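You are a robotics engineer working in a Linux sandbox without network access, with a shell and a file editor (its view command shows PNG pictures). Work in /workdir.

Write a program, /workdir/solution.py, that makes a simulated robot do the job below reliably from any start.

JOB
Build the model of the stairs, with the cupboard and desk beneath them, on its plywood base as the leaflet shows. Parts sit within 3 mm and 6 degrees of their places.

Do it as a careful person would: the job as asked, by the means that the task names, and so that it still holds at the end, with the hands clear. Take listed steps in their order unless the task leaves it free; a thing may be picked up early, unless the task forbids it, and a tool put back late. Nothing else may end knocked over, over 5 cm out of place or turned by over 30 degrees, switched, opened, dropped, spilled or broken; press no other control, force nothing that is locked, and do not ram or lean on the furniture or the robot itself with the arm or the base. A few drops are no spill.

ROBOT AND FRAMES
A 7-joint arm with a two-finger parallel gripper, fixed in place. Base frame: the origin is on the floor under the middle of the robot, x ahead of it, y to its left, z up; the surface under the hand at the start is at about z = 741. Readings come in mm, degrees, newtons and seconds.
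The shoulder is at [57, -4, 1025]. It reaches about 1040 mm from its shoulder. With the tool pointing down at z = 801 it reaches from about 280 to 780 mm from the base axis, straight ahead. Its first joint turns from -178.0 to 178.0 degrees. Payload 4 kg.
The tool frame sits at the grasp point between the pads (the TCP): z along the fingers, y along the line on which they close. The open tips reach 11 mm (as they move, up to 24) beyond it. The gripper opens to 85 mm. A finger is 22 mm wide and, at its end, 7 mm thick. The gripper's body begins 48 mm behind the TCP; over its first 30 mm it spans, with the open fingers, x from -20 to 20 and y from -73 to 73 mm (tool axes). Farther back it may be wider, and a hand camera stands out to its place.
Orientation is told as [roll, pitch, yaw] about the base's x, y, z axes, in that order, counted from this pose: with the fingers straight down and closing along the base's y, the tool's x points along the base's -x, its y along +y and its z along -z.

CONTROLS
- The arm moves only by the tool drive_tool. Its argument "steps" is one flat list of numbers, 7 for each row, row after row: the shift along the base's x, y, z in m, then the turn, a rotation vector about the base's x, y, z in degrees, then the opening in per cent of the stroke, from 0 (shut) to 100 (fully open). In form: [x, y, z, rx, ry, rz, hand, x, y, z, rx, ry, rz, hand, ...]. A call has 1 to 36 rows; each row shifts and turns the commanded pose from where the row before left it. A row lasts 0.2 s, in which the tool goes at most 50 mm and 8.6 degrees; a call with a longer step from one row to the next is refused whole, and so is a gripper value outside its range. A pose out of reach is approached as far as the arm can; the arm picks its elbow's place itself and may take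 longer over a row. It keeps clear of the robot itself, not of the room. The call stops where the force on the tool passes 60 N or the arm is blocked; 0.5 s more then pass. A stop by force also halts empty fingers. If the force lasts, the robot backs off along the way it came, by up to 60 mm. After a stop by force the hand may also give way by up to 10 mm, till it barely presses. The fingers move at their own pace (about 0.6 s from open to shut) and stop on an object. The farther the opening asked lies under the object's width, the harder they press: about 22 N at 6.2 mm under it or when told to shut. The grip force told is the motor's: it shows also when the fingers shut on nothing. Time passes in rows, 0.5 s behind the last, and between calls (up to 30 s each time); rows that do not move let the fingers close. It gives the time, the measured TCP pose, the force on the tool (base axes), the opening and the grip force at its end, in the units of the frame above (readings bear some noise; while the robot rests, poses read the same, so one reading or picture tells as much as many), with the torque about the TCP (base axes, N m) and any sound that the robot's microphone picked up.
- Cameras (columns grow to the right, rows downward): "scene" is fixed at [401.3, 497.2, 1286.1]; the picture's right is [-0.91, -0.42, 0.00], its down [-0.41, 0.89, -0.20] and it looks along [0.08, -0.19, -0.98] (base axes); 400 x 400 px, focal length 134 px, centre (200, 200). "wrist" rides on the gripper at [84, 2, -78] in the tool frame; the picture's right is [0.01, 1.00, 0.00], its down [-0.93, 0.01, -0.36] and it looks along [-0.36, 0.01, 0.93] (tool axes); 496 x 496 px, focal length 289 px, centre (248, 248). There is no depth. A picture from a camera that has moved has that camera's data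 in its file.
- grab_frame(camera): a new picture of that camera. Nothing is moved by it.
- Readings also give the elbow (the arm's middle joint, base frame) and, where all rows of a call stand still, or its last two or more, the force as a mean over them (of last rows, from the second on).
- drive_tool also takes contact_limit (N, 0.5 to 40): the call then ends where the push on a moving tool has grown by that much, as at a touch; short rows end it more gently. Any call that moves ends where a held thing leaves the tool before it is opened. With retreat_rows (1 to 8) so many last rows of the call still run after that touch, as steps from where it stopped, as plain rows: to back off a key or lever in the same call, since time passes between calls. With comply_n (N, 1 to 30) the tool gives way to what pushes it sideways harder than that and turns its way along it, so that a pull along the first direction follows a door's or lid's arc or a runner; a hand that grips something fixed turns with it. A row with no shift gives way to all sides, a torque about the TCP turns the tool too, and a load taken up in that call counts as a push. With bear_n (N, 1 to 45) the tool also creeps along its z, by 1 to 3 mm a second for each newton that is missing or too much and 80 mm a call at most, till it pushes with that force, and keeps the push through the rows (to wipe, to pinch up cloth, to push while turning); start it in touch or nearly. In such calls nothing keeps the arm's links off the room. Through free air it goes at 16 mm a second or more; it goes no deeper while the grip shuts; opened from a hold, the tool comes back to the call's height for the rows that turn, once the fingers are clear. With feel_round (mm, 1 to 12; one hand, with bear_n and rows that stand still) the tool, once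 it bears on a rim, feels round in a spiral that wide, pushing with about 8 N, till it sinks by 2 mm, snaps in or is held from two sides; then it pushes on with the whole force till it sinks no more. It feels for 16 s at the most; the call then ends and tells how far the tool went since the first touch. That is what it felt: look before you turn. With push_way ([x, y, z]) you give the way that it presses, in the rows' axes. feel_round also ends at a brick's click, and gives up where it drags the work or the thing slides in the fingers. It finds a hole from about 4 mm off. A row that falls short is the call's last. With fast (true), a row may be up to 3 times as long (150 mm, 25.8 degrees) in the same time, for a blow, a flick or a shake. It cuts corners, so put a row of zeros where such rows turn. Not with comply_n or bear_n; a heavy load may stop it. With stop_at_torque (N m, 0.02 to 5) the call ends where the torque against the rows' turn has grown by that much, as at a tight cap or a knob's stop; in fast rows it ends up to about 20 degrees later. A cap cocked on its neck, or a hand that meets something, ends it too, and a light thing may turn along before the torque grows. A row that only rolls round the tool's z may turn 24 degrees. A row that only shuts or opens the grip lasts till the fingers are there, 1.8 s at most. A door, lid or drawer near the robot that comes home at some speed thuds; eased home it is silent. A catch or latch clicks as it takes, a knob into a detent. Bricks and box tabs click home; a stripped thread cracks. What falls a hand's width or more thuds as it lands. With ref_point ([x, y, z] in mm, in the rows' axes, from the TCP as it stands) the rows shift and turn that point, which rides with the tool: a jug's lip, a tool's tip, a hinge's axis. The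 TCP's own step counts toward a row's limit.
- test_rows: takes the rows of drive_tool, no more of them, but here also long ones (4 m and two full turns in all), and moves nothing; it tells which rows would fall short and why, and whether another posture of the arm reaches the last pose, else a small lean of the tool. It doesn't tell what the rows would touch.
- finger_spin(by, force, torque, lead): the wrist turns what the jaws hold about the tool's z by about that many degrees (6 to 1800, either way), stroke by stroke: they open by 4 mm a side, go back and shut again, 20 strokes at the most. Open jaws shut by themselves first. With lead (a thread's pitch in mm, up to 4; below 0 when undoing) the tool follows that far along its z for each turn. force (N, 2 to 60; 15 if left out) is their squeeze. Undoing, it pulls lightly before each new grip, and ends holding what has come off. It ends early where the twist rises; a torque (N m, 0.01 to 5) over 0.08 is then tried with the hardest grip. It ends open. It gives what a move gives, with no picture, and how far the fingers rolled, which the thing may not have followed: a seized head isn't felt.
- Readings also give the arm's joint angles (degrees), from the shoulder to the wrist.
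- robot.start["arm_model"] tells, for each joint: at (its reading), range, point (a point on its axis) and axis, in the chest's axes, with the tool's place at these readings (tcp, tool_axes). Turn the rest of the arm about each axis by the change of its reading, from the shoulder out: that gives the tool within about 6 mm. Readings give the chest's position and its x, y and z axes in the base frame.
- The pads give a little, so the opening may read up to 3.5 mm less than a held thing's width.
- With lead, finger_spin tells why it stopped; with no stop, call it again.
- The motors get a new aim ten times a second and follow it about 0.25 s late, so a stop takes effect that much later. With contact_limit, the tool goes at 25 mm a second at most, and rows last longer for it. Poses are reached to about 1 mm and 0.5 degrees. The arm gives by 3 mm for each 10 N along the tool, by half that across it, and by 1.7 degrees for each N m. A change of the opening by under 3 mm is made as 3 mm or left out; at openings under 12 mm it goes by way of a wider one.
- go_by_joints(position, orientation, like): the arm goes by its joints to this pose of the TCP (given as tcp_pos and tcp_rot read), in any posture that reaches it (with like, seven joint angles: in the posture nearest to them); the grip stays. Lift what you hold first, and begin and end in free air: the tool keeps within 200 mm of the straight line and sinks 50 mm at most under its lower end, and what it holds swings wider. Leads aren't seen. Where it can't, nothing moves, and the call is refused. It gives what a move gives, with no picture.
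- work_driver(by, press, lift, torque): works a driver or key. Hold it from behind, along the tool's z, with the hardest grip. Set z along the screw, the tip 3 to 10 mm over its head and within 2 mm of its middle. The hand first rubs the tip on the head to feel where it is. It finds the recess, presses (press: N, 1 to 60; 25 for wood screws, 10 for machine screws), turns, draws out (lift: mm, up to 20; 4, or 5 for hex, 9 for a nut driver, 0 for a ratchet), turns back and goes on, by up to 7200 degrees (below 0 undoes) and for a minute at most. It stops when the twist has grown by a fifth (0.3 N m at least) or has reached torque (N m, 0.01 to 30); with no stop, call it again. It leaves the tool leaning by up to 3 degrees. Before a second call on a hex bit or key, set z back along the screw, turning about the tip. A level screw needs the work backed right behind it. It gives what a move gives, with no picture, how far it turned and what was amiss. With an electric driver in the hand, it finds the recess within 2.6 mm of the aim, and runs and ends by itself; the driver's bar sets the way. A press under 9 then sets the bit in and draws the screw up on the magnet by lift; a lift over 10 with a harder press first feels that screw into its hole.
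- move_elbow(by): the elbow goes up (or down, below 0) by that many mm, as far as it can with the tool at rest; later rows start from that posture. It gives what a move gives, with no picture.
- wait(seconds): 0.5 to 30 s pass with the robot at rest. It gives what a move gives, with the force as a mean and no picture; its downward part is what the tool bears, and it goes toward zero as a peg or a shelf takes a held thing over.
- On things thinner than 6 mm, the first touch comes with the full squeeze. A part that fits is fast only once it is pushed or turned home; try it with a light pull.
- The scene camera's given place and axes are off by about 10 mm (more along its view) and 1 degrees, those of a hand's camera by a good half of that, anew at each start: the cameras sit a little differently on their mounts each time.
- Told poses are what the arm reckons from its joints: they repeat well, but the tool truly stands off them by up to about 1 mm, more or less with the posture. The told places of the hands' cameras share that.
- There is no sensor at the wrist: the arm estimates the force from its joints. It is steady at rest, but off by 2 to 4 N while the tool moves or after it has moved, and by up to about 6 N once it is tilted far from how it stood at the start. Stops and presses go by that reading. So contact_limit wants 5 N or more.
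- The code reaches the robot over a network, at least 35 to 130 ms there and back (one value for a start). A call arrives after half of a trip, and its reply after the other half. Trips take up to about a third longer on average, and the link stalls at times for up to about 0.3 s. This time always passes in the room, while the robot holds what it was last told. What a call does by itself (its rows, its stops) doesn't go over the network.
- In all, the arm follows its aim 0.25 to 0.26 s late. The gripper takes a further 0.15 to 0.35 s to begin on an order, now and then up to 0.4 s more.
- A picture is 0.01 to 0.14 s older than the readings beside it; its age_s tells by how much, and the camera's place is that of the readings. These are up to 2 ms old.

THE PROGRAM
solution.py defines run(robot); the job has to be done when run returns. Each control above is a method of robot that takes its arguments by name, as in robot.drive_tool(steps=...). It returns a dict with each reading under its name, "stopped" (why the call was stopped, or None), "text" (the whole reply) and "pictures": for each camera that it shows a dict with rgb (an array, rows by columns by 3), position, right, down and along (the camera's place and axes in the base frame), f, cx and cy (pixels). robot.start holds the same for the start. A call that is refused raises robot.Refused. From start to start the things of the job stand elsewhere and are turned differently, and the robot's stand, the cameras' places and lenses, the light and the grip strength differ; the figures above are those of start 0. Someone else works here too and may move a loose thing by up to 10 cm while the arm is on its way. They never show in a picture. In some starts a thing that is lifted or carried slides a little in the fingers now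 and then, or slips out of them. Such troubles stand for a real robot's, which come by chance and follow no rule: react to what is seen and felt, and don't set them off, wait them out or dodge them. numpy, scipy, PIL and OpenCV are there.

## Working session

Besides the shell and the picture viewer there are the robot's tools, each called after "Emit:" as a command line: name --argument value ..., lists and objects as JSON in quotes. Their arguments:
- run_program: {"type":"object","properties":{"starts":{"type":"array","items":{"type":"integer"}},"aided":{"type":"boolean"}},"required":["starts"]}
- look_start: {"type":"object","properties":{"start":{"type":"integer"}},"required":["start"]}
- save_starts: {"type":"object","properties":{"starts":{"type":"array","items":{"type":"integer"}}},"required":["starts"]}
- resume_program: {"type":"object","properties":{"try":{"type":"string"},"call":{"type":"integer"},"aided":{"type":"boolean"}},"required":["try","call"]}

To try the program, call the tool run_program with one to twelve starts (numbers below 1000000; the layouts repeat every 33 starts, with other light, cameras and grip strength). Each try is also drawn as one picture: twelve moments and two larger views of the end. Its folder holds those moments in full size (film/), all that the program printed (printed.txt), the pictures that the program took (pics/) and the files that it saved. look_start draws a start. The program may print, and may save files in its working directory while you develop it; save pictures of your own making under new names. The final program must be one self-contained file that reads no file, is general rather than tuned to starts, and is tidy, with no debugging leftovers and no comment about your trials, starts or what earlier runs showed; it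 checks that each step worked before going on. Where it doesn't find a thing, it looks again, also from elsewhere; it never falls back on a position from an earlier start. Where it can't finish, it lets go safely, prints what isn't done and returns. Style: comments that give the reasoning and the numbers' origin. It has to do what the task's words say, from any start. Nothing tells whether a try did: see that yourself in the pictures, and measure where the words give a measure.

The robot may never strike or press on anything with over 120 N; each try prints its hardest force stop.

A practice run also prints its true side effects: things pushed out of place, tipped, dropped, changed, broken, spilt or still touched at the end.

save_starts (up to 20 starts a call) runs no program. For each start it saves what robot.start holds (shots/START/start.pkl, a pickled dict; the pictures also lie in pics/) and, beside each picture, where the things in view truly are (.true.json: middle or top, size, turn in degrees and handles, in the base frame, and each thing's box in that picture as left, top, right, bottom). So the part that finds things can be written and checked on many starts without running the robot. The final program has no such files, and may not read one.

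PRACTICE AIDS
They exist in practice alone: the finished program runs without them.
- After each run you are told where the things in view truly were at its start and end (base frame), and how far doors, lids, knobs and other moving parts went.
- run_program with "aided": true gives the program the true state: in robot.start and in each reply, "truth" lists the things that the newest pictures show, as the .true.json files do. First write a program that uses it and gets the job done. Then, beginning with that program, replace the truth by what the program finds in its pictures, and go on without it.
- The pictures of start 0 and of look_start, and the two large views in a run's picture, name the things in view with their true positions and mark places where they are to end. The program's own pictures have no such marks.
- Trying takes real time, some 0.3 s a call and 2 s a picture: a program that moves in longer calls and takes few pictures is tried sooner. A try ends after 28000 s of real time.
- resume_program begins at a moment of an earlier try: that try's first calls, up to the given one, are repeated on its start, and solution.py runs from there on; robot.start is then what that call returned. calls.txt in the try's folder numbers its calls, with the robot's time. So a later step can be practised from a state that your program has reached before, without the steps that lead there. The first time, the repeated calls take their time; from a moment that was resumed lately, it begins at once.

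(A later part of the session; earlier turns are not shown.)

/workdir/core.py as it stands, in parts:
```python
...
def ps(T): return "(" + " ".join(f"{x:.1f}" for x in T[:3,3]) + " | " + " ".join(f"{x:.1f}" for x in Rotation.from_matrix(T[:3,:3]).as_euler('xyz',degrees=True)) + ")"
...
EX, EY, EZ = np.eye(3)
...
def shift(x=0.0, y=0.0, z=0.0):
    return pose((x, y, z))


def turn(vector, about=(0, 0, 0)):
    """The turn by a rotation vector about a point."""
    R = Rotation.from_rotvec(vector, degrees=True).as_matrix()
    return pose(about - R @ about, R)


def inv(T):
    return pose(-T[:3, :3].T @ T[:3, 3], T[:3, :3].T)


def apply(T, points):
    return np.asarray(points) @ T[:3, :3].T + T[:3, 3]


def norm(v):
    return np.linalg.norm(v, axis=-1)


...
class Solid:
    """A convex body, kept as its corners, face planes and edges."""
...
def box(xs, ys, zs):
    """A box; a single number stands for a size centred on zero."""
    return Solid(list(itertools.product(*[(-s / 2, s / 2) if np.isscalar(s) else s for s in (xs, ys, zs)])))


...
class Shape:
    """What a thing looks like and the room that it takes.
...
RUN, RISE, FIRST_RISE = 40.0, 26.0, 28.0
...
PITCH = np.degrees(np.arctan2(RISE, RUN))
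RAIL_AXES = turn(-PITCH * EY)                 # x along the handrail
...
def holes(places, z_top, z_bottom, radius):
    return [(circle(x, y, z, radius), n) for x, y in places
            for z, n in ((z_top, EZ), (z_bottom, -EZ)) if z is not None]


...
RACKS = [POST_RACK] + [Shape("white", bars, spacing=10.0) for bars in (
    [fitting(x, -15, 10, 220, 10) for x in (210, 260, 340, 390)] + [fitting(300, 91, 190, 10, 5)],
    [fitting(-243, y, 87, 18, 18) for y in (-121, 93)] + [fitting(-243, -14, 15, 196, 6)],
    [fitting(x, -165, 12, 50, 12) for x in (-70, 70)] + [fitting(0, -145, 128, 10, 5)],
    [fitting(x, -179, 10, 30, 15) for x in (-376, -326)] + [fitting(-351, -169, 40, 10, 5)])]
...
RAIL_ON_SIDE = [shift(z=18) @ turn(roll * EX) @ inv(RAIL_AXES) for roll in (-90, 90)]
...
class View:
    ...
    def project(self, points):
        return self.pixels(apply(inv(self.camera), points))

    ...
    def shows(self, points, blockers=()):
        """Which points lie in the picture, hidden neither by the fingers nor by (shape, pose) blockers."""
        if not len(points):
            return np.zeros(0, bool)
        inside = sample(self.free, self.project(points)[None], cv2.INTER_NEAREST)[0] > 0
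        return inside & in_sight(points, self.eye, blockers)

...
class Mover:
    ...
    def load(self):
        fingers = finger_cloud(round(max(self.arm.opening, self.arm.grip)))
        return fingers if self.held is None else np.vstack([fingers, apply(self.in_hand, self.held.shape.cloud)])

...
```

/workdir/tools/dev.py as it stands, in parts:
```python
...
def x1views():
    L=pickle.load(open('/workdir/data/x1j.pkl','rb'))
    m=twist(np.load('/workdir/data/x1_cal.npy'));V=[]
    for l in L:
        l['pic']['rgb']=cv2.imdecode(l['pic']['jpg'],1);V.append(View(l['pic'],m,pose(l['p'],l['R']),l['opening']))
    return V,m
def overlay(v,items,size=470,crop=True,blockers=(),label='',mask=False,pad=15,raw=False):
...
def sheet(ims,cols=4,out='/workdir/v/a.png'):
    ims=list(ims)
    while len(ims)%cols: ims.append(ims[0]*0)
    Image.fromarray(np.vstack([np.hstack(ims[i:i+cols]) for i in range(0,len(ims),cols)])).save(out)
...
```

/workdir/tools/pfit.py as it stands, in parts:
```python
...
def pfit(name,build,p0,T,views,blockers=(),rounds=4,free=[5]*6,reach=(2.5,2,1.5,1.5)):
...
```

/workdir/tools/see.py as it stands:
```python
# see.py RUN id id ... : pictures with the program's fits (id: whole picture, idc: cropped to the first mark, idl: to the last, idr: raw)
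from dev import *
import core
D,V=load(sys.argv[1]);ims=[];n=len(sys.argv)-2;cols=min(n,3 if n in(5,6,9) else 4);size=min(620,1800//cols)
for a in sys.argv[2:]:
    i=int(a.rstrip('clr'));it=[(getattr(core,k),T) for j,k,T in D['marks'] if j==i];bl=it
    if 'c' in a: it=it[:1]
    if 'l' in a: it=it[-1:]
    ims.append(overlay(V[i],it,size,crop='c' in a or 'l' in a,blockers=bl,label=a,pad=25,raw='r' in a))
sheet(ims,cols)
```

```bash
cd /workdir && grep -v -e ' sight' -e ' hover' -e ' at (' runs/009_start2/notes.txt | cut -c1-150 | head -110
```

```text
  [293] wait 
== checkpoint 12 call 294 t 503.00 real 0
pick baluster 1.15 0.00 0.59 0.56 25 25 (0.0 0.0 92.9 | 180.0 0.0 180.0)
 remeasure 0 0.80 0.80 72 0.92 (408.4 -180.6 -13.3 | 0.4 0.1 -150.0)
 remeasure 1 0.80 0.81 63 0.94 (408.3 -180.2 -13.5 | -0.0 0.1 -150.0)
 shut 9.20 (-0.1 -0.2 -0.4 | -0.1 0.2 -0.2) [ 0.3 -1.7  2. ] 22.10
 held 2 0.66 51 (-0.1 0.3 -0.2 | -0.2 -0.3 -0.0) 9.20 TRUE [-0.3 -0.   0.1] foot 0.6 tilt 0
 held 3 0.69 50 (-0.0 0.0 -0.1 | 0.1 -0.1 0.0) 9.20 TRUE [-0.9 -0.7  0.8] foot 0.3 tilt 0
 swung 0.82 87 [-1.7  -0.05]
 held 4 0.65 51 (0.1 0.0 0.1 | -0.0 0.2 -0.0) 9.20 TRUE [-1.  -1.1  0.6] foot 0.1 tilt 0
 swung 0.76 85 [-1.63 -0.05]
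 down (0.6 -0.0 -0.1 | 0.1 -0.1 0.4) [ 0.1 -0.8  1.2] True
INSPECT baluster 0.75 63 0.72 (0.2 0.6 -0.1 | -0.1 -0.1 -0.0) TRUE [-0.5  0.   0.8] foot 0.3 tilt 0
== checkpoint 13 call 312 t 537.30 real 36
pick baluster 1.16 0.00 0.61 0.55 25 25 (0.0 0.0 92.9 | 180.0 0.0 180.0)
 remeasure 6 0.77 0.77 73 0.93 (328.6 -181.0 -13.3 | 0.4 0.1 -150.0)
 remeasure 7 0.74 0.75 63 0.92 (328.4 -180.2 -13.3 | 0.0 0.1 -150.0)
 shut 9.20 (0.0 0.2 0.4 | 0.2 -0.0 0.1) [ 1.5 -1.7  0.4] 21.90
 held 8 0.64 51 (-0.2 0.3 -0.8 | -0.3 0.0 0.0) 9.20 TRUE [-1.  -0.2  0.8] foot 0.3 tilt 0
 held 9 0.70 51 (-0.0 0.1 -0.1 | 0.1 -0.0 -0.0) 9.20 TRUE [-0.9 -1.   0.7] foot 0.2 tilt 0
 swung 0.80 81 [-0.16 -0.28]
 held 10 0.63 51 (0.0 0.1 -0.1 | 0.1 0.0 -0.0) 9.20 TRUE [-0.9 -0.7  0.6] foot 0.1 tilt 0
 swung 0.78 74 [-0.17 -0.32]
 down (-0.5 0.4 0.9 | 0.1 0.2 -0.0) [-0.1 -1.   0.7] True
INSPECT baluster 0.76 63 0.78 (-0.3 0.5 -0.0 | 0.1 -0.0 -0.0) TRUE [-0.6  0.4  0.8] foot 0.3 tilt 0
== checkpoint 14 call 330 t 570.80 real 74
pick baluster 1.15 0.00 0.62 0.54 25 25 (0.0 0.0 92.9 | 180.0 0.0 180.0)
 remeasure 12 0.86 0.86 73 0.96 (200.3 -180.1 -13.1 | 0.0 0.1 -135.0)
 remeasure 13 0.81 0.76 63 0.94 (200.4 -180.1 -13.2 | -0.0 0.1 -135.0)
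 shut 9.20 (0.0 -0.3 0.1 | -0.2 -0.1 0.1) [-0.5  0.2  0.9] 21.70
 held 14 0.70 51 (-0.2 0.3 -0.5 | -0.1 -0.0 -0.0) 9.20 TRUE [-0.7 -0.7  0.6] foot 1.1 tilt 0
 held 15 0.63 51 (-0.0 0.1 0.1 | 0.1 -0.2 0.0) 9.20 TRUE [-1.5 -0.3  1. ] foot 0.5 tilt 0
 swung 0.81 80 [ 0.06 -0.24]
 held 16 0.64 52 (-0.0 0.0 0.0 | 0.1 0.2 -0.0) 9.20 TRUE [-1.4 -0.9  0.4] foot 0.9 tilt 0
 swung 0.77 73 [ 0.01 -0.32]
 down (-0.2 0.2 0.9 | -0.1 0.1 -0.1) [-1.2 -1.   0.9] True
INSPECT baluster 0.69 63 0.77 (-0.2 0.4 -0.0 | 0.1 -0.1 -0.0) TRUE [-1.  -0.3  1. ] foot 0.5 tilt 0
== checkpoint 15 call 348 t 602.30 real 111
pick baluster 1.15 0.00 0.62 0.52 25 25 (0.0 0.0 92.9 | 180.0 0.0 180.0)
 remeasure 18 0.81 0.81 72 0.92 (288.9 -180.4 -13.1 | 0.3 0.1 -135.0)
 remeasure 19 0.78 0.77 63 0.95 (288.6 -180.1 -13.1 | -0.0 0.0 -135.0)
 shut 9.20 (-0.2 0.4 0.1 | 0.2 0.1 -0.1) [-0.9 -0.5  0.1] 22.20
 held 20 0.63 50 (-0.2 0.3 -0.6 | 0.2 -0.3 0.0) 9.20 TRUE [-1.4 -0.2  0.6] foot 0.2 tilt 1
 held 21 0.65 51 (-0.0 0.2 -0.2 | 0.1 0.1 0.0) 9.20 TRUE [-0.8 -1.3  0. ] foot 0.6 tilt 1
 swung 0.75 79 [ 0.71 -0.24]
 held 22 0.67 51 (0.0 0.0 -0.1 | 0.0 -0.2 -0.0) 9.20 TRUE [-0.6 -0.7 -0.2] foot 0.3 tilt 0
 swung 0.73 74 [ 0.73 -0.37]
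 down (0.7 0.0 1.1 | -0.0 -0.2 -0.2) [ 1.1 -0.1  0.5] True
INSPECT baluster 0.74 64 0.74 (0.3 0.3 -0.0 | 0.0 0.1 0.0) TRUE [-0.4  0.2  0.7] foot 0.2 tilt 0
== checkpoint 16 call 366 t 634.50 real 145
pick newel post 1.23 0.00 0.51 0.72 30 30 (0.0 0.0 99.9 | 180.0 0.0 180.0)
 remeasure 24 0.66 0.66 101 0.98 (367.6 -180.2 -14.0 | 0.0 0.2 -120.0)
 remeasure 25 0.60 0.53 96 0.98 (368.0 -180.2 -13.7 | -0.1 0.1 -119.9)
 shut 14.10 (-0.4 -0.4 -0.5 | 0.2 0.1 -0.2) [-0.4  0.1 -0.3] 21.90
 held 26 0.46 77 (-0.2 0.5 -0.0 | -0.4 -0.3 -0.0) 14.10 TRUE [-0.4  0.   1.4] foot 0.9 tilt 0
 held 27 0.58 76 (-0.0 -0.2 0.1 | 0.1 -0.0 0.0) 14.10 TRUE [-0.1 -0.3  0.6] foot 1.1 tilt 0
 swung 0.66 141 [-0.26 -0.  ]
 held 28 0.60 76 (-0.1 0.0 0.1 | 0.1 0.1 0.0) 14.10 TRUE [-0.2 -0.6  0.4] foot 0.9 tilt 0
 swung 0.66 137 [-0.33 -0.04]
 down (0.3 -0.3 -0.5 | -0.1 -0.1 -0.0) [-0.4  0.  -0.9] True
INSPECT newel post 0.55 96 0.98 (0.1 0.2 -0.3 | 0.2 -0.3 -0.0) TRUE [-0.7 -0.3  0.8] foot 0.3 tilt 0
== checkpoint 17 call 385 t 672.00 real 190
pick newel post 1.02 0.00 0.51 0.51 30 30 (0.0 0.0 99.9 | 180.0 0.0 180.0)
 remeasure 30 0.73 0.73 101 0.98 (245.8 -180.1 -13.5 | -0.0 0.2 -104.9)
 remeasure 31 0.64 0.54 97 0.98 (246.1 -180.0 -13.4 | -0.1 0.2 -104.9)
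 shut 14.10 (0.2 0.5 -0.1 | 0.1 -0.2 -0.1) [-0.1  0.  -0.4] 21.20
 held 32 0.64 76 (-0.4 0.4 -0.6 | 0.3 -0.4 0.0) 14.10 TRUE [-1.2 -0.5  0.2] foot 0.7 tilt 1
 held 33 0.53 76 (-0.1 0.1 0.1 | -0.1 0.0 -0.0) 14.10 TRUE [-163.3  116.3 -161.7] foot -162.2 tilt 0
 swung 0.72 112 [-0.22 -0.08]
 held 34 0.52 76 (-0.0 -0.0 0.0 | 0.0 0.0 0.0) 14.10 TRUE [-163.4  116.4 -149.6] foot -150.1 tilt 0
 swung 0.73 106 [-0.3  -0.15]
 down (0.3 -0.7 0.4 | -0.1 -0.1 -0.2) [ 0.2 -1.  -0.4] True
INSPECT newel post 0.49 96 0.98 (0.1 0.1 -0.2 | -0.1 -0.0 0.0) TRUE [-163.1  116.6 -129.8] foot -130.3 tilt 0
== checkpoint 18 call 403 t 706.40 real 229
stopover 6.60 (267.0 -180.0 10.5 | -31.3 29.1 -106.4)
pick handrail 4.02 1.00 1.16 1.87 26 26 (37.7 -18.9 24.5 | -90.0 -33.0 0.0)
 remeasure 36 0.74 0.74 297 0.98 (-0.1 -167.9 -1.0 | -88.0 1.5 147.1)
 remeasure 37 0.71 0.64 142 0.98 (0.0 -167.8 -0.6 | -88.5 1.0 147.0)
 shut 10.40 (0.0 0.6 -0.1 | -0.1 -0.3 -0.1) [ 0.2 -1.9 -0.6] 21.80
 held 38 0.75 69 (0.0 0.3 -2.5 | 0.0 -0.7 0.2) 10.40 TRUE [-0.7 -0.3 -2.8] foot -0.4 tilt 90
 held 39 0.71 70 (-0.2 0.3 2.6 | 0.0 0.6 -0.4) 10.00 TRUE [-0.9 -0.6 -0.3] foot -94.5 tilt 138
 down (-0.7 -0.0 -0.8 | 0.1 -0.1 0.1) [-0.3  1.4  0.8] True
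pick handrail 2.58 0.50 0.56 1.52 28 28 (-38.0 0.0 -5.7 | 180.0 33.0 180.0)
 remeasure 40 0.74 0.74 306 0.97 (263.4 -179.9 8.1 | -1.4 32.9 -91.3)
 remeasure 41 0.68 0.56 169 0.97 (263.3 -180.6 8.1 | -3.8 33.0 -92.8)
 shut 12.60 (0.0 0.1 0.3 | -0.3 0.2 -0.1) [ 0.  -0.1 -0.2] 21.50
 held 42 0.59 101 (-0.5 0.4 0.3 | -0.0 -0.5 -0.1) 12.60 TRUE [-0.7 -0.3  2.4] foot -105.8 tilt 147
 held 43 0.61 91 (-0.1 -0.0 -1.3 | -0.0 1.2 0.0) 11.80 TRUE [ 0.3 -1.  -0.6] foot -8.9 tilt 177
 held 44 0.63 92 (-0.0 0.1 -0.6 | -0.0 0.4 0.0) 11.80 TRUE [ 0.4 -1.1 -1.4] foot -3.9 tilt 179
 down (-0.1 0.1 2.3 | 0.1 -0.7 0.1) [0.4 0.  0.6] True
 held 45 0.65 91 (-0.0 0.1 -0.5 | -0.0 -0.0 -0.0) 11.80 TRUE [-0.  -0.8 -2.1] foot -4.3 tilt 179
 down (-0.2 0.4 2.3 | 0.3 -0.3 0.1) [1.1 0.1 0.5] True
 held 46 0.66 91 (-0.0 0.0 -0.2 | 0.0 -0.6 -0.0) 11.80 TRUE [ 0.4 -1.2 -2.4] foot -4.3 tilt 179
 down (-0.2 0.3 3.8 | -0.2 -0.3 0.2) [ 2.3 -0.3  1.5] True
 held 47 0.66 91 (0.0 0.1 -0.3 | 0.0 -0.2 -0.0) 11.80 TRUE [ 0.7 -1.6 -2.5] foot -5.8 tilt 178
 down (0.8 -0.8 4.6 | 0.3 -0.4 -0.3) [ 1.5 -0.5  0.7] True
 held 48 0.65 91 (-0.0 0.0 -0.4 | -0.0 -0.1 -0.0) 11.80 TRUE [ 0.1 -2.  -2.3] foot -7.3 tilt 178
 down (-0.4 1.0 3.6 | -0.0 -0.5 0.2) [-1.  -0.6 -0.1] True
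 held 49 0.68 91 (-0.0 0.0 -0.1 | 0.0 -0.7 0.0) 11.80 TRUE [ 0.3 -1.5 -2.6] foot -5.3 tilt 179
 down (-0.2 -0.1 4.5 | 0.0 -0.1 0.1) [ 2.1  1.3 -0.4] True
 held 50 0.67 91 (0.0 0.0 -0.1 | 0.0 -0.6 -0.0) 11.80 TRUE [ 0.5 -1.1 -2.8] foot -5.9 tilt 178
 down (0.1 -0.6 3.6 | -0.0 -0.6 0.1) [-0.4  0.1  1.6] True
 held 51 0.66 91 (-0.0 -0.0 -0.1 | 0.0 -0.7 -0.0) 11.80 TRUE [ 0.1 -1.2 -2.7] foot -3.6 tilt 179
 down (1.0 0.2 5.0 | 0.1 -0.2 -0.2) [-0.8  0.7  0.2] True
 held 52 0.68 90 (0.0 0.0 -0.2 | 0.0 -0.6 -0.0) 11.80 TRUE [ 0.3 -1.4 -2.6] foot -5.5 tilt 178
 down (0.1 1.0 5.8 | 0.1 -0.0 -0.1) [-1.6  0.2  0.5] True
 held 53 0.69 90 (-0.1 0.0 -0.3 | -0.0 -0.4 0.0) 11.80 TRUE [ 0.9 -2.  -3.6] foot -7.0 tilt 178
 down (-0.2 1.0 3.9 | 0.1 -0.5 -0.2) [-1.8  0.4  0.8] True
 held 54 0.68 90 (0.0 -0.0 -0.2 | 0.0 -0.8 0.0) 11.80 TRUE [ 0.4 -1.8 -2.9] foot -5.1 tilt 179
 down (-0.8 -0.2 6.5 | 0.1 -0.2 0.1) [-1.4  0.9  0.9] True
```

View /workdir/runs/009_start2/film.png

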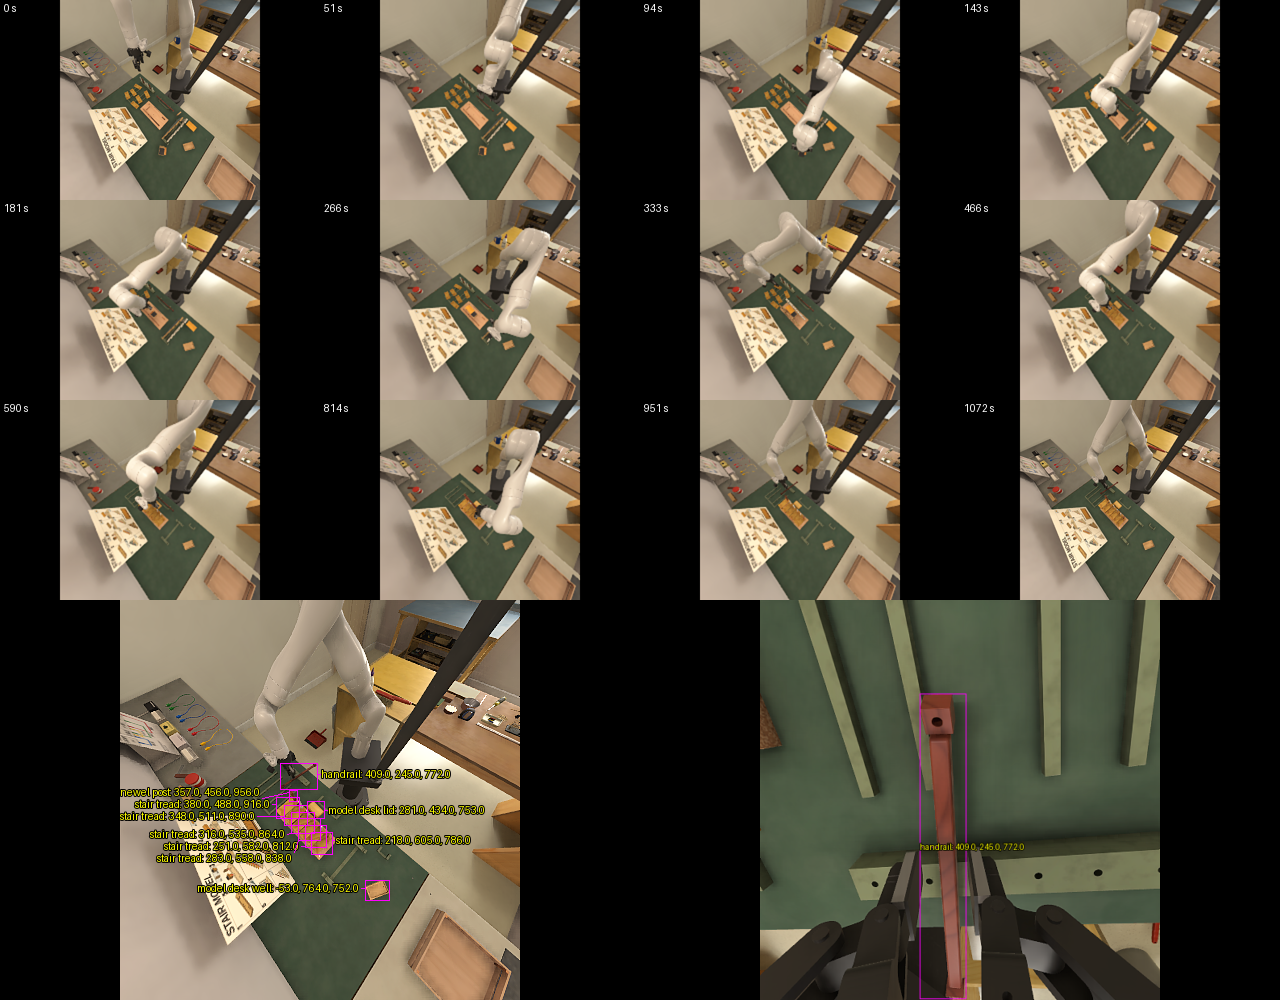

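```bash
cd /workdir && grep -v -e ' sight' -e ' hover' runs/009_start2/notes.txt | sed -n '/TROUBLE/,$p' | cut -c1-150 | head -34; cd tools; python3 see.py 009_start2 38 39 42 44 44c 44cr && echo ok
```

```text
TROUBLE the handrail does not go in
 held 57 0.61 92 (0.0 -0.1 0.3 | -0.0 -1.1 0.0) 11.80 TRUE [-1.  -0.2 -3.5] foot -112.3 tilt 146
 down (-0.1 -0.0 -6.0 | 0.0 0.1 -0.3) [-0.5 -1.3  0.6] True
find again [58, 59, 60]
found handrail 0.48 (262.6 -183.9 25.0 | 89.7 0.4 -57.9)
   next handrail 0.43 (262.3 -199.7 24.8 | 90.4 -0.5 122.1)
stopover 6.15 (223.0 -180.0 10.5 | 31.3 29.1 -73.6)
pick handrail 3.48 1.00 0.57 1.91 26 26 (37.7 18.9 24.5 | 90.0 -33.0 0.0)
 remeasure 61 0.52 0.53 289 0.97 (261.2 -183.4 6.8 | 92.3 -2.2 121.8)
 remeasure 62 0.59 0.54 142 0.90 (261.3 -183.6 7.1 | 97.1 -5.1 121.6)
 at (0.7 -0.5 -0.2 | -0.1 -0.1 -0.0) [ 0.7 -1.  -1.2]
 shut 13.30 (0.6 -0.4 -0.1 | -0.1 -0.1 -0.0) [ 0.8 -1.2 -1.1] 21.70
TROUBLE the fingers did not close on the handrail
find again [63, 64, 65]
found handrail 0.48 (262.1 -182.0 25.1 | 90.2 -0.1 -57.6)
   next handrail 0.43 (262.3 -154.3 25.1 | -89.8 0.1 -123.6)
stopover 6.19 (267.0 -180.0 10.5 | 31.3 29.1 106.4)
pick handrail 3.42 1.00 0.56 1.87 26 26 (-37.7 18.9 -24.5 | -90.0 33.0 -180.0)
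 remeasure 66 0.51 0.52 290 0.96 (261.3 -181.8 7.2 | 88.2 1.6 -57.8)
 remeasure 67 0.58 0.51 146 0.91 (260.9 -182.5 7.1 | 83.1 5.2 -58.2)
 at (0.0 -0.3 -0.2 | -0.1 -0.0 -0.2) [-0.3 -2.3 -0.9]
 shut 13.30 (-0.3 -0.7 -1.0 | -0.1 -0.0 -0.2) [ 0.4 -1.3 -0.4] 21.70
TROUBLE the fingers did not close on the handrail
find again [68, 69, 70]
found handrail 0.46 (262.1 -184.2 25.2 | 89.8 0.1 -60.1)
   next handrail 0.42 (261.1 -201.1 25.2 | 90.1 0.1 119.9)
stopover 6.19 (267.0 -180.0 10.5 | 31.3 29.1 106.4)
pick handrail 3.42 1.00 0.55 1.87 26 26 (-37.7 18.9 -24.5 | -90.0 33.0 -180.0)
 remeasure 71 0.51 0.52 289 0.94 (261.6 -183.4 7.5 | 87.6 1.6 -60.0)
 remeasure 72 0.59 0.55 145 0.92 (261.1 -184.2 7.3 | 82.6 5.4 -60.6)
 at (0.3 -0.1 0.1 | -0.1 -0.1 -0.2) [-0.6 -1.6  0.1]
 shut 13.30 (0.2 0.1 0.1 | -0.1 -0.1 -0.2) [-0.5 -1.7  0.2] 21.70
TROUBLE the fingers did not close on the handrail
find again [73, 74, 75]
ok
```

View /workdir/v/a.png

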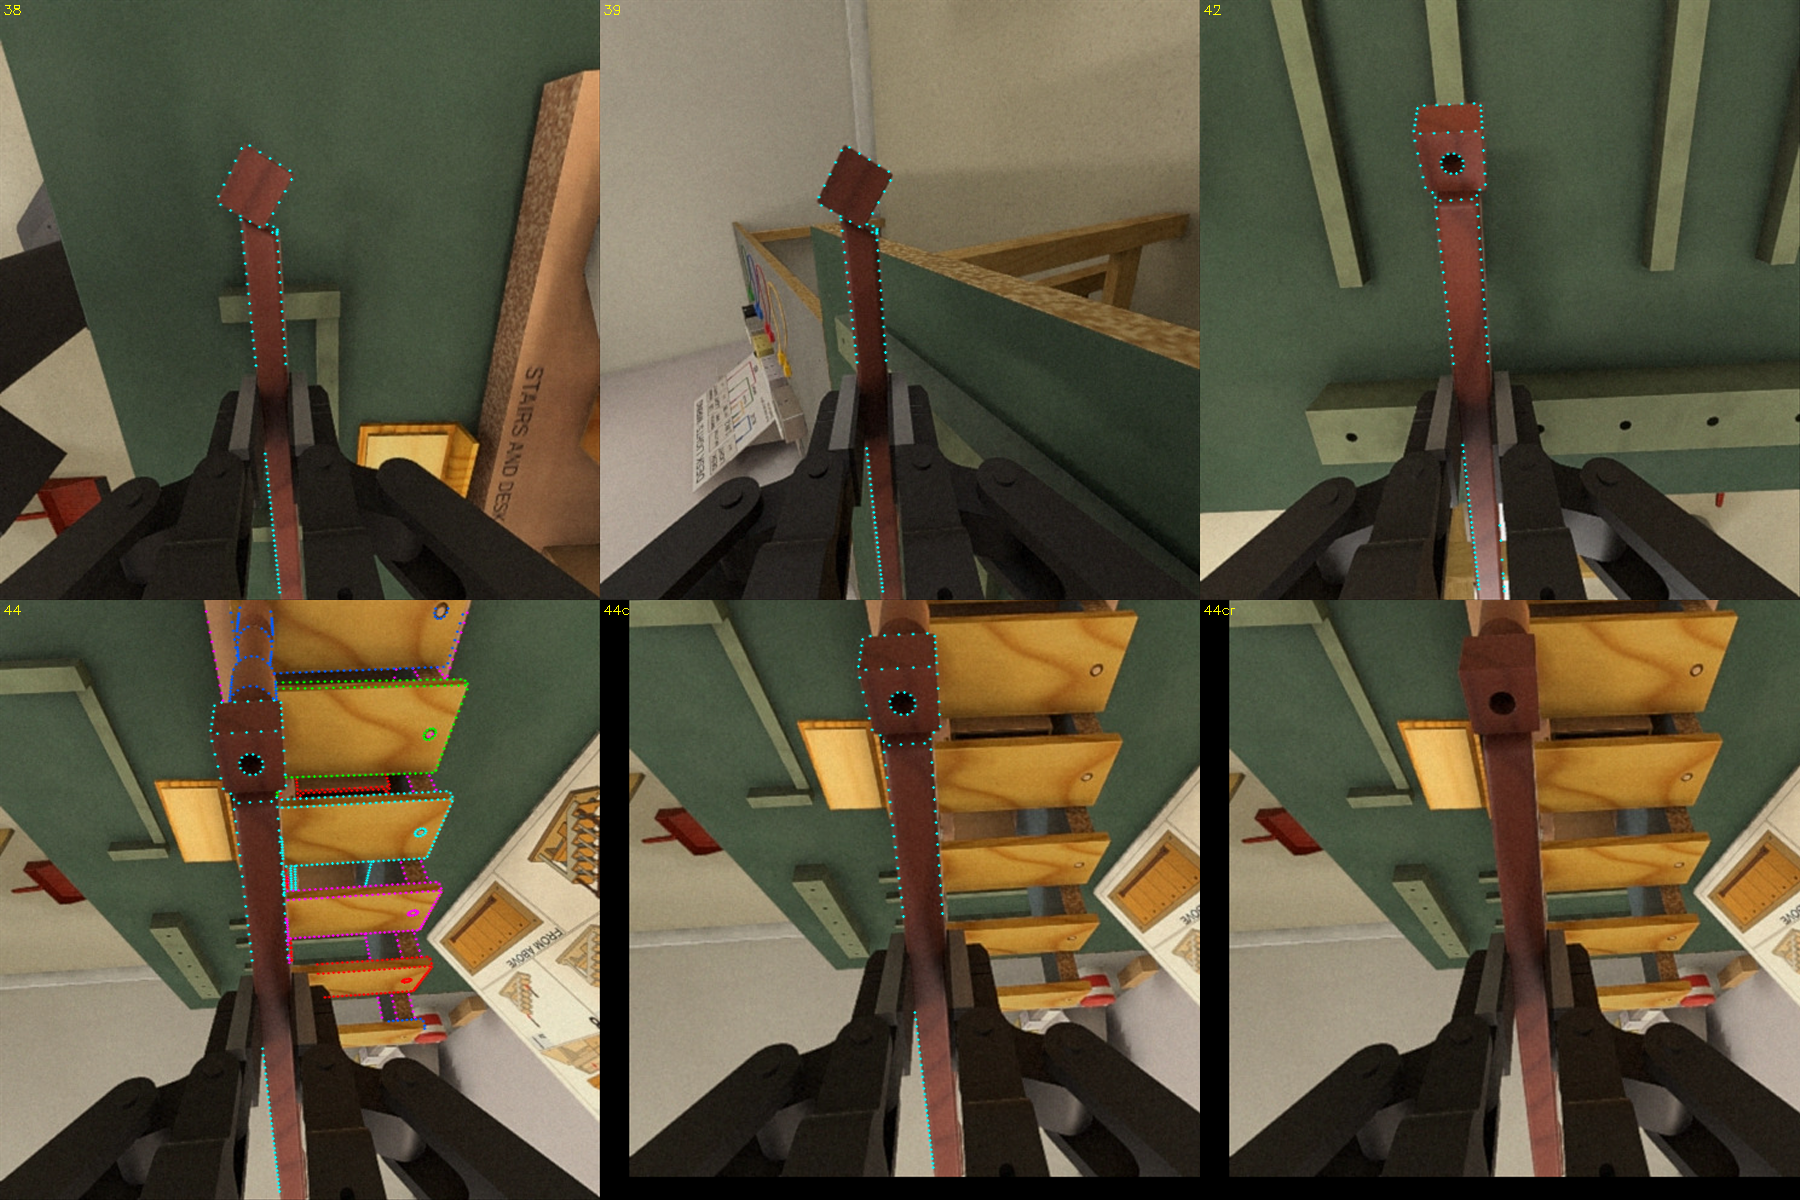

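```bash
cd /workdir/tools && cat > t8.py <<'E'
from pfit import *
V,m=x1views()
B=shift(533.95,-129.9,749.57)@turn(-94.27*EZ)
def rail(w,h,c,a,b,hz,X,Z,r):
    sec=[(sy*y,sz*z) for sy in(-1,1) for sz in (-1,1) for y,z in((w/2,h/2-c),(w/2-c,h/2))]
    bar=Solid([(x,y,z/np.cos(np.radians(PITCH))+x*RISE/RUN) for x in(-X+a/2,X-a/2) for y,z in sec])
    return Shape("brown",[bar]+[box((X*s-a/2,X*s+a/2),b,(Z*s-hz/2,Z*s+hz/2)) for s in(-1,1)],holes([(-X,0)],-Z+hz/2,-Z-hz/2,r)+holes([(X,0)],Z+hz/2,Z-hz/2,r))
p=dict(w=12,h=10,c=1.2,a=16,b=16,hz=14,X=100,Z=65,r=2.9)
vs=[V[i] for i in range(46,69)]
s,T=pfit('rail',rail,p,B@shift(0,-168,-18)@RAIL_ON_SIDE[0],vs,[(r,B) for r in RACKS],rounds=5)
print(ps(inv(B)@T))
sheet([overlay(V[i],[(s,T)],600,pad=8,label=str(i)) for i in (46,50,54,58,62,66)],3)
D,W=load('009_start2')
for ids in ((36,37),(40,41)):
    pfit('rail',rail,p,[T for j,k,T in D['marks'] if j==ids[1]][0],[W[i] for i in ids])
E
python3 t8.py
```

```text
rail 0.73 (367.3 -117.5 749.4 | -89.7 0.1 -127.2) w=12.97(0.3) h=10.12(0.1) c=2.07(0.2) a=15.75(0.1) b=15.50(0.1) hz=13.76(0.1) X=100.04(0.1) Z=65.02(0.1) r=2.91(0.1)
(0.0 -167.1 -0.2 | -89.7 0.1 -32.9)
rail 0.72 (203.9 410.2 762.5 | -90.4 -0.1 111.1) w=11.20(1.5) h=10.36(0.3) c=1.02(0.8) a=15.94(0.3) b=15.04(0.6) hz=14.02(0.2) X=99.90(0.3) Z=65.05(0.2) r=2.52(0.4)
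rail 0.72 (409.7 245.0 771.6 | -0.8 33.3 -127.2) w=11.79(0.4) h=8.44(1.1) c=0.66(0.6) a=15.70(0.3) b=15.70(0.2) hz=13.49(0.4) X=100.03(0.4) Z=64.81(0.3) r=2.95(0.1)
```

View /workdir/v/a.png

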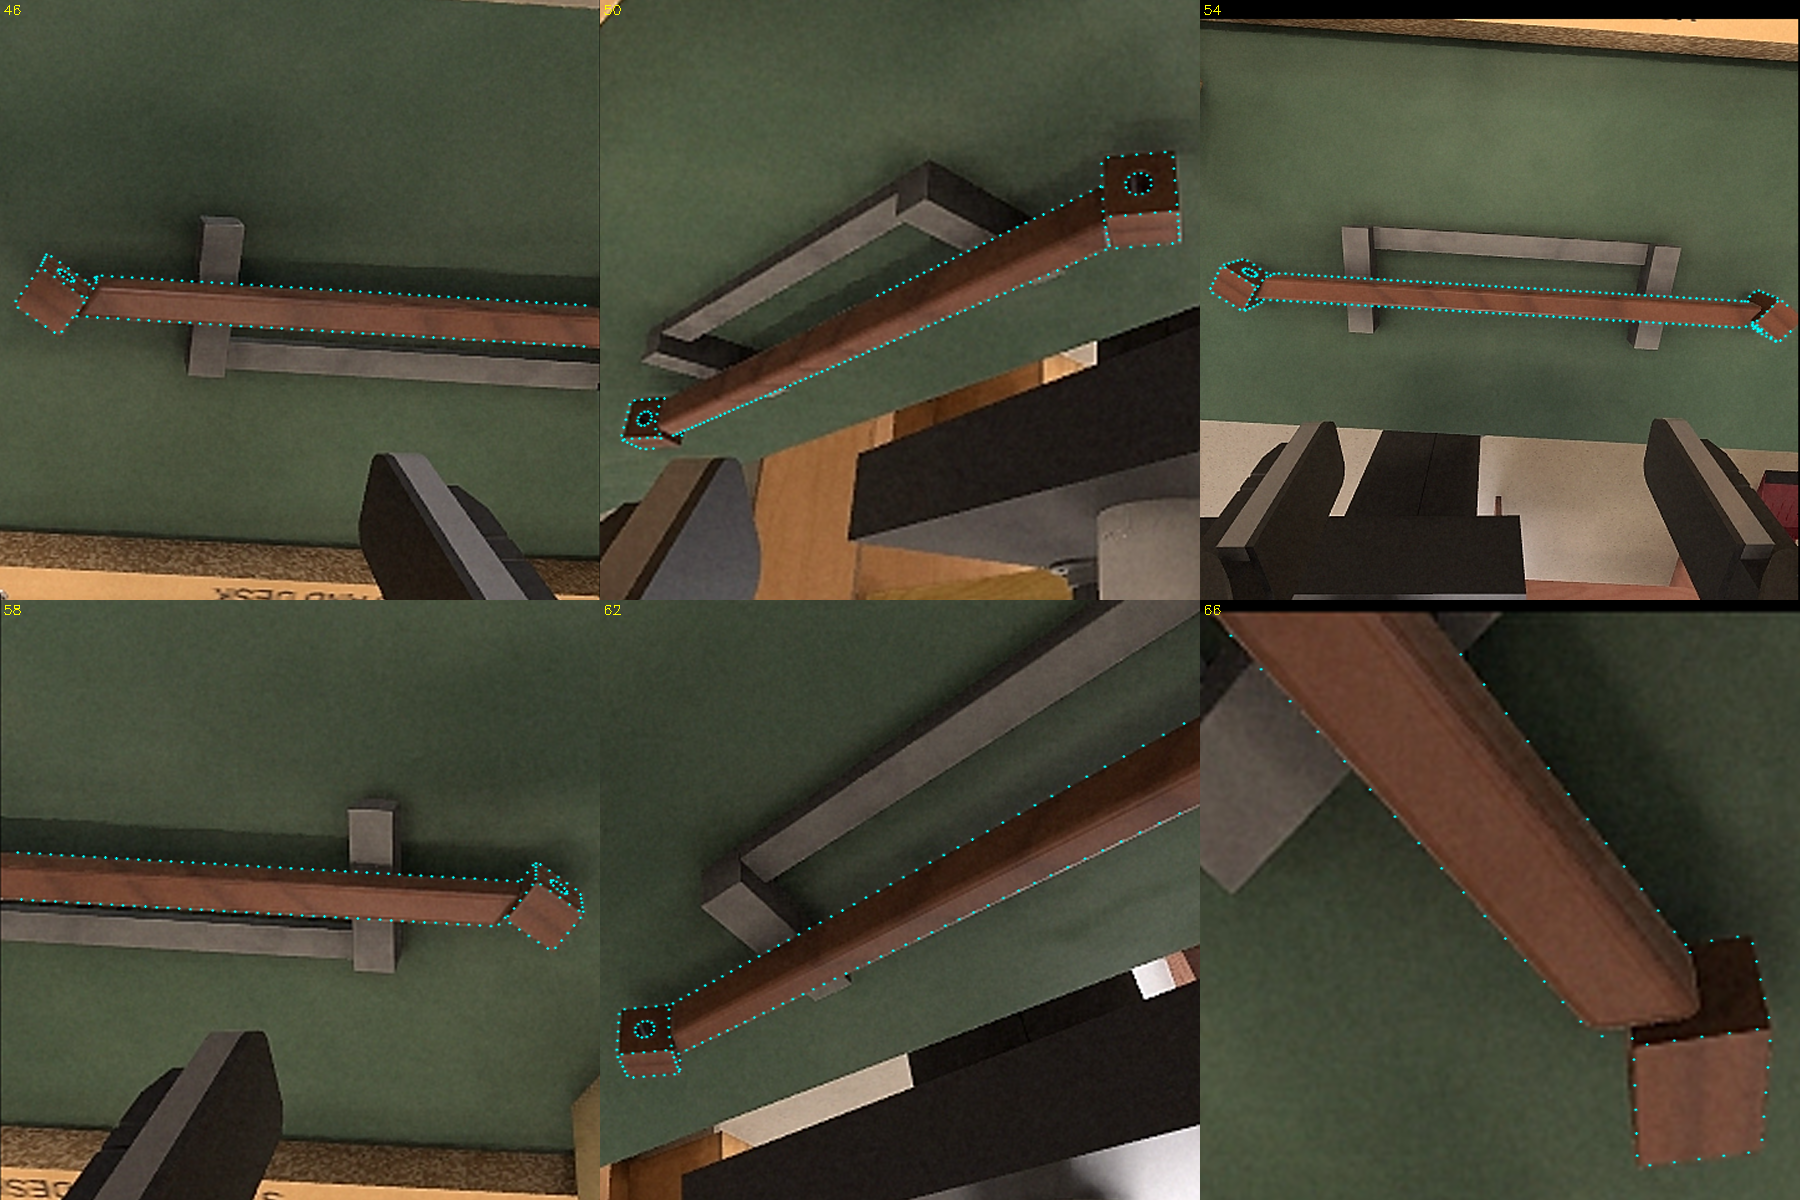

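```bash
cd /workdir/tools && cat > t8.py <<'E'
from pfit import *
V,m=x1views()
B=shift(533.95,-129.9,749.57)@turn(-94.27*EZ)
def rail(ct,cb,w=11.9,h=10,a=15.7,b=15.7,hz=13.7,X=100,Z=65,r=2.9):
    sec=[(sy*y,sz*z) for sy in(-1,1) for sz,c in ((-1,cb),(1,ct)) for y,z in((w/2,h/2-c),(w/2-c,h/2))]
    bar=Solid([(x,y,z/np.cos(np.radians(PITCH))+x*RISE/RUN) for x in(-X+a/2,X-a/2) for y,z in sec])
    return Shape("brown",[bar]+[box((X*s-a/2,X*s+a/2),b,(Z*s-hz/2,Z*s+hz/2)) for s in(-1,1)],holes([(-X,0)],-Z+hz/2,-Z-hz/2,r)+holes([(X,0)],Z+hz/2,Z-hz/2,r))
p=dict(ct=1.2,cb=1.2)
vs=[V[i] for i in range(46,69)]
s,T=pfit('rail',rail,p,B@shift(0,-168,-18)@RAIL_ON_SIDE[0],vs,[(r,B) for r in RACKS],rounds=5)
print(ps(inv(B)@T))
ims=[]
for e in (-1,1):
    P=apply(T,(90*e,0,58*e))
    for side in (-1,1):
        c=[v for v in vs if v.shows(np.array([P]))[0] and side*apply(inv(T@RAIL_AXES),v.eye)[2]>20]
        for v in sorted(c,key=lambda v:norm(v.eye-P))[:2]:
            cc=v.project(P);h=28*v.f/norm(v.eye-P);k=450/2/h
            im=cv2.warpAffine(v.rgb,np.array([[k,0,-(cc[0]-h)*k],[0,k,-(cc[1]-h)*k]]),(450,450),flags=cv2.INTER_CUBIC);im=cv2.convertScaleAbs(im,alpha=1.6)
            cv2.putText(im,f'end {e} seen from {"top" if side>0 else "bottom"}',(3,14),0,.45,(255,255,0),1);ims.append(im)
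sheet(ims,4)
E
python3 t8.py; grep -h -A12 -i '"handrail"' ../shots/*/pics/*.true.json | head -30; python3 - <<'E'
import json,glob
for f in sorted(glob.glob('/workdir/shots/*/pics/*.true.json')+glob.glob('/workdir/shots/*/*.true.json')):
    d=json.load(open(f));d=d if isinstance(d,list) else d.get('things',d)
    for t in d:
        if 'rail' in str(t): print(f,t)
E
```

```text
rail 0.72 (367.3 -117.5 749.3 | -89.7 0.1 -127.2) ct=1.40(0.1) cb=1.23(0.1)
(0.0 -167.1 -0.3 | -89.7 0.1 -32.9)
{"time_s": 0.0, "things": [{"name": "model cupboard", "centre": [650.0, 432.0, 761.0], "size": [60.0, 50.0, 56.0], "yaw": 62.0, "tilt": 0, "foot_top_z": [733.0, 789.0], "box": [164, 239, 176, 254]}, {"name": "model desk leg", "centre": [338.0, 264.0, 760.0], "size": [12.0, 50.0, 54.0], "yaw": -80.0, "tilt": 0, "foot_top_z": [733.0, 787.0], "box": [227, 265, 238, 279]}, {"name": "model desk well", "centre": [423.0, 444.0, 740.0], "size": [89.0, 50.0, 14.0], "yaw": 121.0, "tilt": 0, "foot_top_z": [733.0, 747.0], "box": [181, 271, 199, 295]}, {"name": "model desk lid", "centre": [520.0, 569.0, 736.0], "size": [89.0, 56.0, 16.0], "yaw": -176.0, "tilt": 12, "foot_top_z": [722.0, 749.0], "box": [147, 272, 167, 294]}, {"name": "wall string", "centre": [509.0, 368.0, 818.0], "size": [240.0, 12.0, 164.0], "yaw": -2.0, "tilt": 0, "foot_top_z": [736.0, 900.0], "box": [179, 226, 209, 280]}, {"name": "open string", "centre": [508.0, 313.0, 815.0], "size": [240.0, 12.0, 158.0], "yaw": -2.0, "tilt": 0, "foot_top_z": [736.0, 894.0], "box": [188, 222, 218, 273]}, {"name": "stair tread", "centre": [401.0, -104.0, 744.0], "size": [43.0, 100.0, 6.0], "yaw": -4.0, "tilt": 25, "foot_top_z": [732.0, 756.0], "box": [258, 227, 273, 239]}, {"name": "newel post", "centre": [332.0, -185.0, 791.0], "size": [14.0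, 14.0, 107.0], "yaw": -92.0, "tilt": 0, "foot_top_z": [738.0, 845.0], "box": [282, 221, 288, 233]}, {"name": "stair tread", "centre": [395.0, -297.0, 744.0], "size": [43.0, 100.0, 6.0], "yaw": -3.0, "tilt": 25, "foot_top_z": [732.0, 756.0], "box": [276, 216, 289, 226]}, {"name": "baluster", "centre": [335.0, -97.0, 785.0], "size": [10.0, 10.0, 95.0], "yaw": -92.0, "tilt": 0, "foot_top_z": [738.0, 833.0]}, {"name": "stair tread", "centre": [495.0, -132.0, 746.0], "size": [43.0, 100.0, 6.0], "yaw": -7.0, "tilt": 0, "foot_top_z": [743.0, 749.0], "box": [248, 218, 263, 228]}, {"name": "stair tread", "centre": [493.0, -256.0, 746.0], "size": [43.0, 100.0, 6.0], "yaw": -9.0, "tilt": 0, "foot_top_z": [743.0, 749.0], "box": [259, 212, 274, 220]}, {"name": "stair tread", "centre": [585.0, -146.0, 746.0], "size": [43.0, 100.0, 6.0], "yaw": -6.0, "tilt": 0, "foot_top_z": [743.0, 749.0], "box": [239, 212, 254, 220]}, {"name": "stair tread", "centre": [659.0, -224.0, 736.0], "size": [43.0, 100.0, 6.0], "yaw": 7.0, "tilt": 0, "foot_top_z": [733.0, 739.0], "box": [239, 204, 251, 212]}, {"name": "newel post", "centre": [334.0, -143.0, 791.0], "size": [14.0, 14.0, 107.0], "yaw": -92.0, "tilt": 0, "foot_top_z": [738.0, 845.0], "box": [278, 223, 284, 236]}, {"name": "handrail", "centre": [358.0, 97.0, 751.0], "size": [216.0, 16.0, 144.0], "yaw": -122.0, "tilt": 90, "foot_top_z": [743.0, 759.0], "box": [234, 240, 265, 267]}]}
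--
{"time_s": 0.0, "things": [{"name": "model cupboard", "centre": [650.0, 432.0, 761.0], "size": [60.0, 50.0, 56.0], "yaw": 62.0, "tilt": 0, "foot_top_z": [733.0, 789.0], "box": [491, 346, 496, 358]}, {"name": "model desk leg", "centre": [338.0, 264.0, 760.0], "size": [12.0, 50.0, 54.0], "yaw": -80.0, "tilt": 0, "foot_top_z": [733.0, 787.0], "box": [343, 86, 374, 142]}, {"name": "model desk well", "centre": [423.0, 444.0, 740.0], "size": [89.0, 50.0, 14.0], "yaw": 121.0, "tilt": 0, "foot_top_z": [733.0, 747.0], "box": [452, 160, 496, 222]}, {"name": "model desk lid", "centre": [520.0, 569.0, 736.0], "size": [89.0, 56.0, 16.0], "yaw": -176.0, "tilt": 12, "foot_top_z": [722.0, 749.0]}, {"name": "wall string", "centre": [509.0, 368.0, 818.0], "size": [240.0, 12.0, 164.0], "yaw": -2.0, "tilt": 0, "foot_top_z": [736.0, 900.0], "box": [416, 159, 496, 425]}, {"name": "open string", "centre": [508.0, 313.0, 815.0], "size": [240.0, 12.0, 158.0], "yaw": -2.0, "tilt": 0, "foot_top_z": [736.0, 894.0], "box": [367, 160, 447, 400]}, {"name": "stair tread", "centre": [401.0, -104.0, 744.0], "size": [43.0, 100.0, 6.0], "yaw": -4.0, "tilt": 25, "foot_top_z": [732.0, 756.0], "box": [3, 175, 91, 212]}, {"name": "newel post", "centre": [332.0, -185.0, 791.0], "size": [14.0, 14.0, 107.0], "yaw": -92.0, "tilt": 0, "foot_top_z": [738.0, 845.0]}, {"name": "stair tread", "centre": [395.0, -297.0, 744.0], "size": [43.0, 100.0, 6.0], "yaw": -3.0, "tilt": 25, "foot_top_z": [732.0, 756.0]}, {"name": "baluster", "centre": [335.0, -97.0, 785.0], "size": [10.0, 10.0, 95.0], "yaw": -92.0, "tilt": 0, "foot_top_z": [738.0, 833.0], "box": [0, 129, 35, 140]}, {"name": "stair tread", "centre": [495.0, -132.0, 746.0], "size": [43.0, 100.0, 6.0], "yaw": -7.0, "tilt": 0, "foot_top_z": [743.0, 749.0], "box": [4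, 247, 88, 283]}, {"name": "stair tread", "centre": [493.0, -256.0, 746.0], "size": [43.0, 100.0, 6.0], "yaw": -9.0, "tilt": 0, "foot_top_z": [743.0, 749.0]}, {"name": "stair tread", "centre": [585.0, -146.0, 746.0], "size": [43.0, 100.0, 6.0], "yaw": -6.0, "tilt": 0, "foot_top_z": [743.0, 749.0], "box": [16, 309, 94, 338]}, {"name": "stair tread", "centre": [659.0, -224.0, 736.0], "size": [43.0, 100.0, 6.0], "yaw": 7.0, "tilt": 0, "foot_top_z": [733.0, 739.0], "box": [0, 345, 61, 379]}, {"name": "newel post", "centre": [334.0, -143.0, 791.0], "size": [14.0, 14.0, 107.0], "yaw": -92.0, "tilt": 0, "foot_top_z": [738.0, 845.0]}, {"name": "handrail", "centre": [358.0, 97.0, 751.0], "size": [216.0, 16.0, 144.0], "yaw": -122.0, "tilt": 90, "foot_top_z": [743.0, 759.0], "box": [92, 127, 323, 165]}]}
/workdir/shots/12/pics/000_scene.true.json {'name': 'handrail', 'centre': [358.0, 97.0, 751.0], 'size': [216.0, 16.0, 144.0], 'yaw': -122.0, 'tilt': 90, 'foot_top_z': [743.0, 759.0], 'box': [234, 240, 265, 267]}
/workdir/shots/12/pics/000_wrist.true.json {'name': 'handrail', 'centre': [358.0, 97.0, 751.0], 'size': [216.0, 16.0, 144.0], 'yaw': -122.0, 'tilt': 90, 'foot_top_z': [743.0, 759.0], 'box': [92, 127, 323, 165]}
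```

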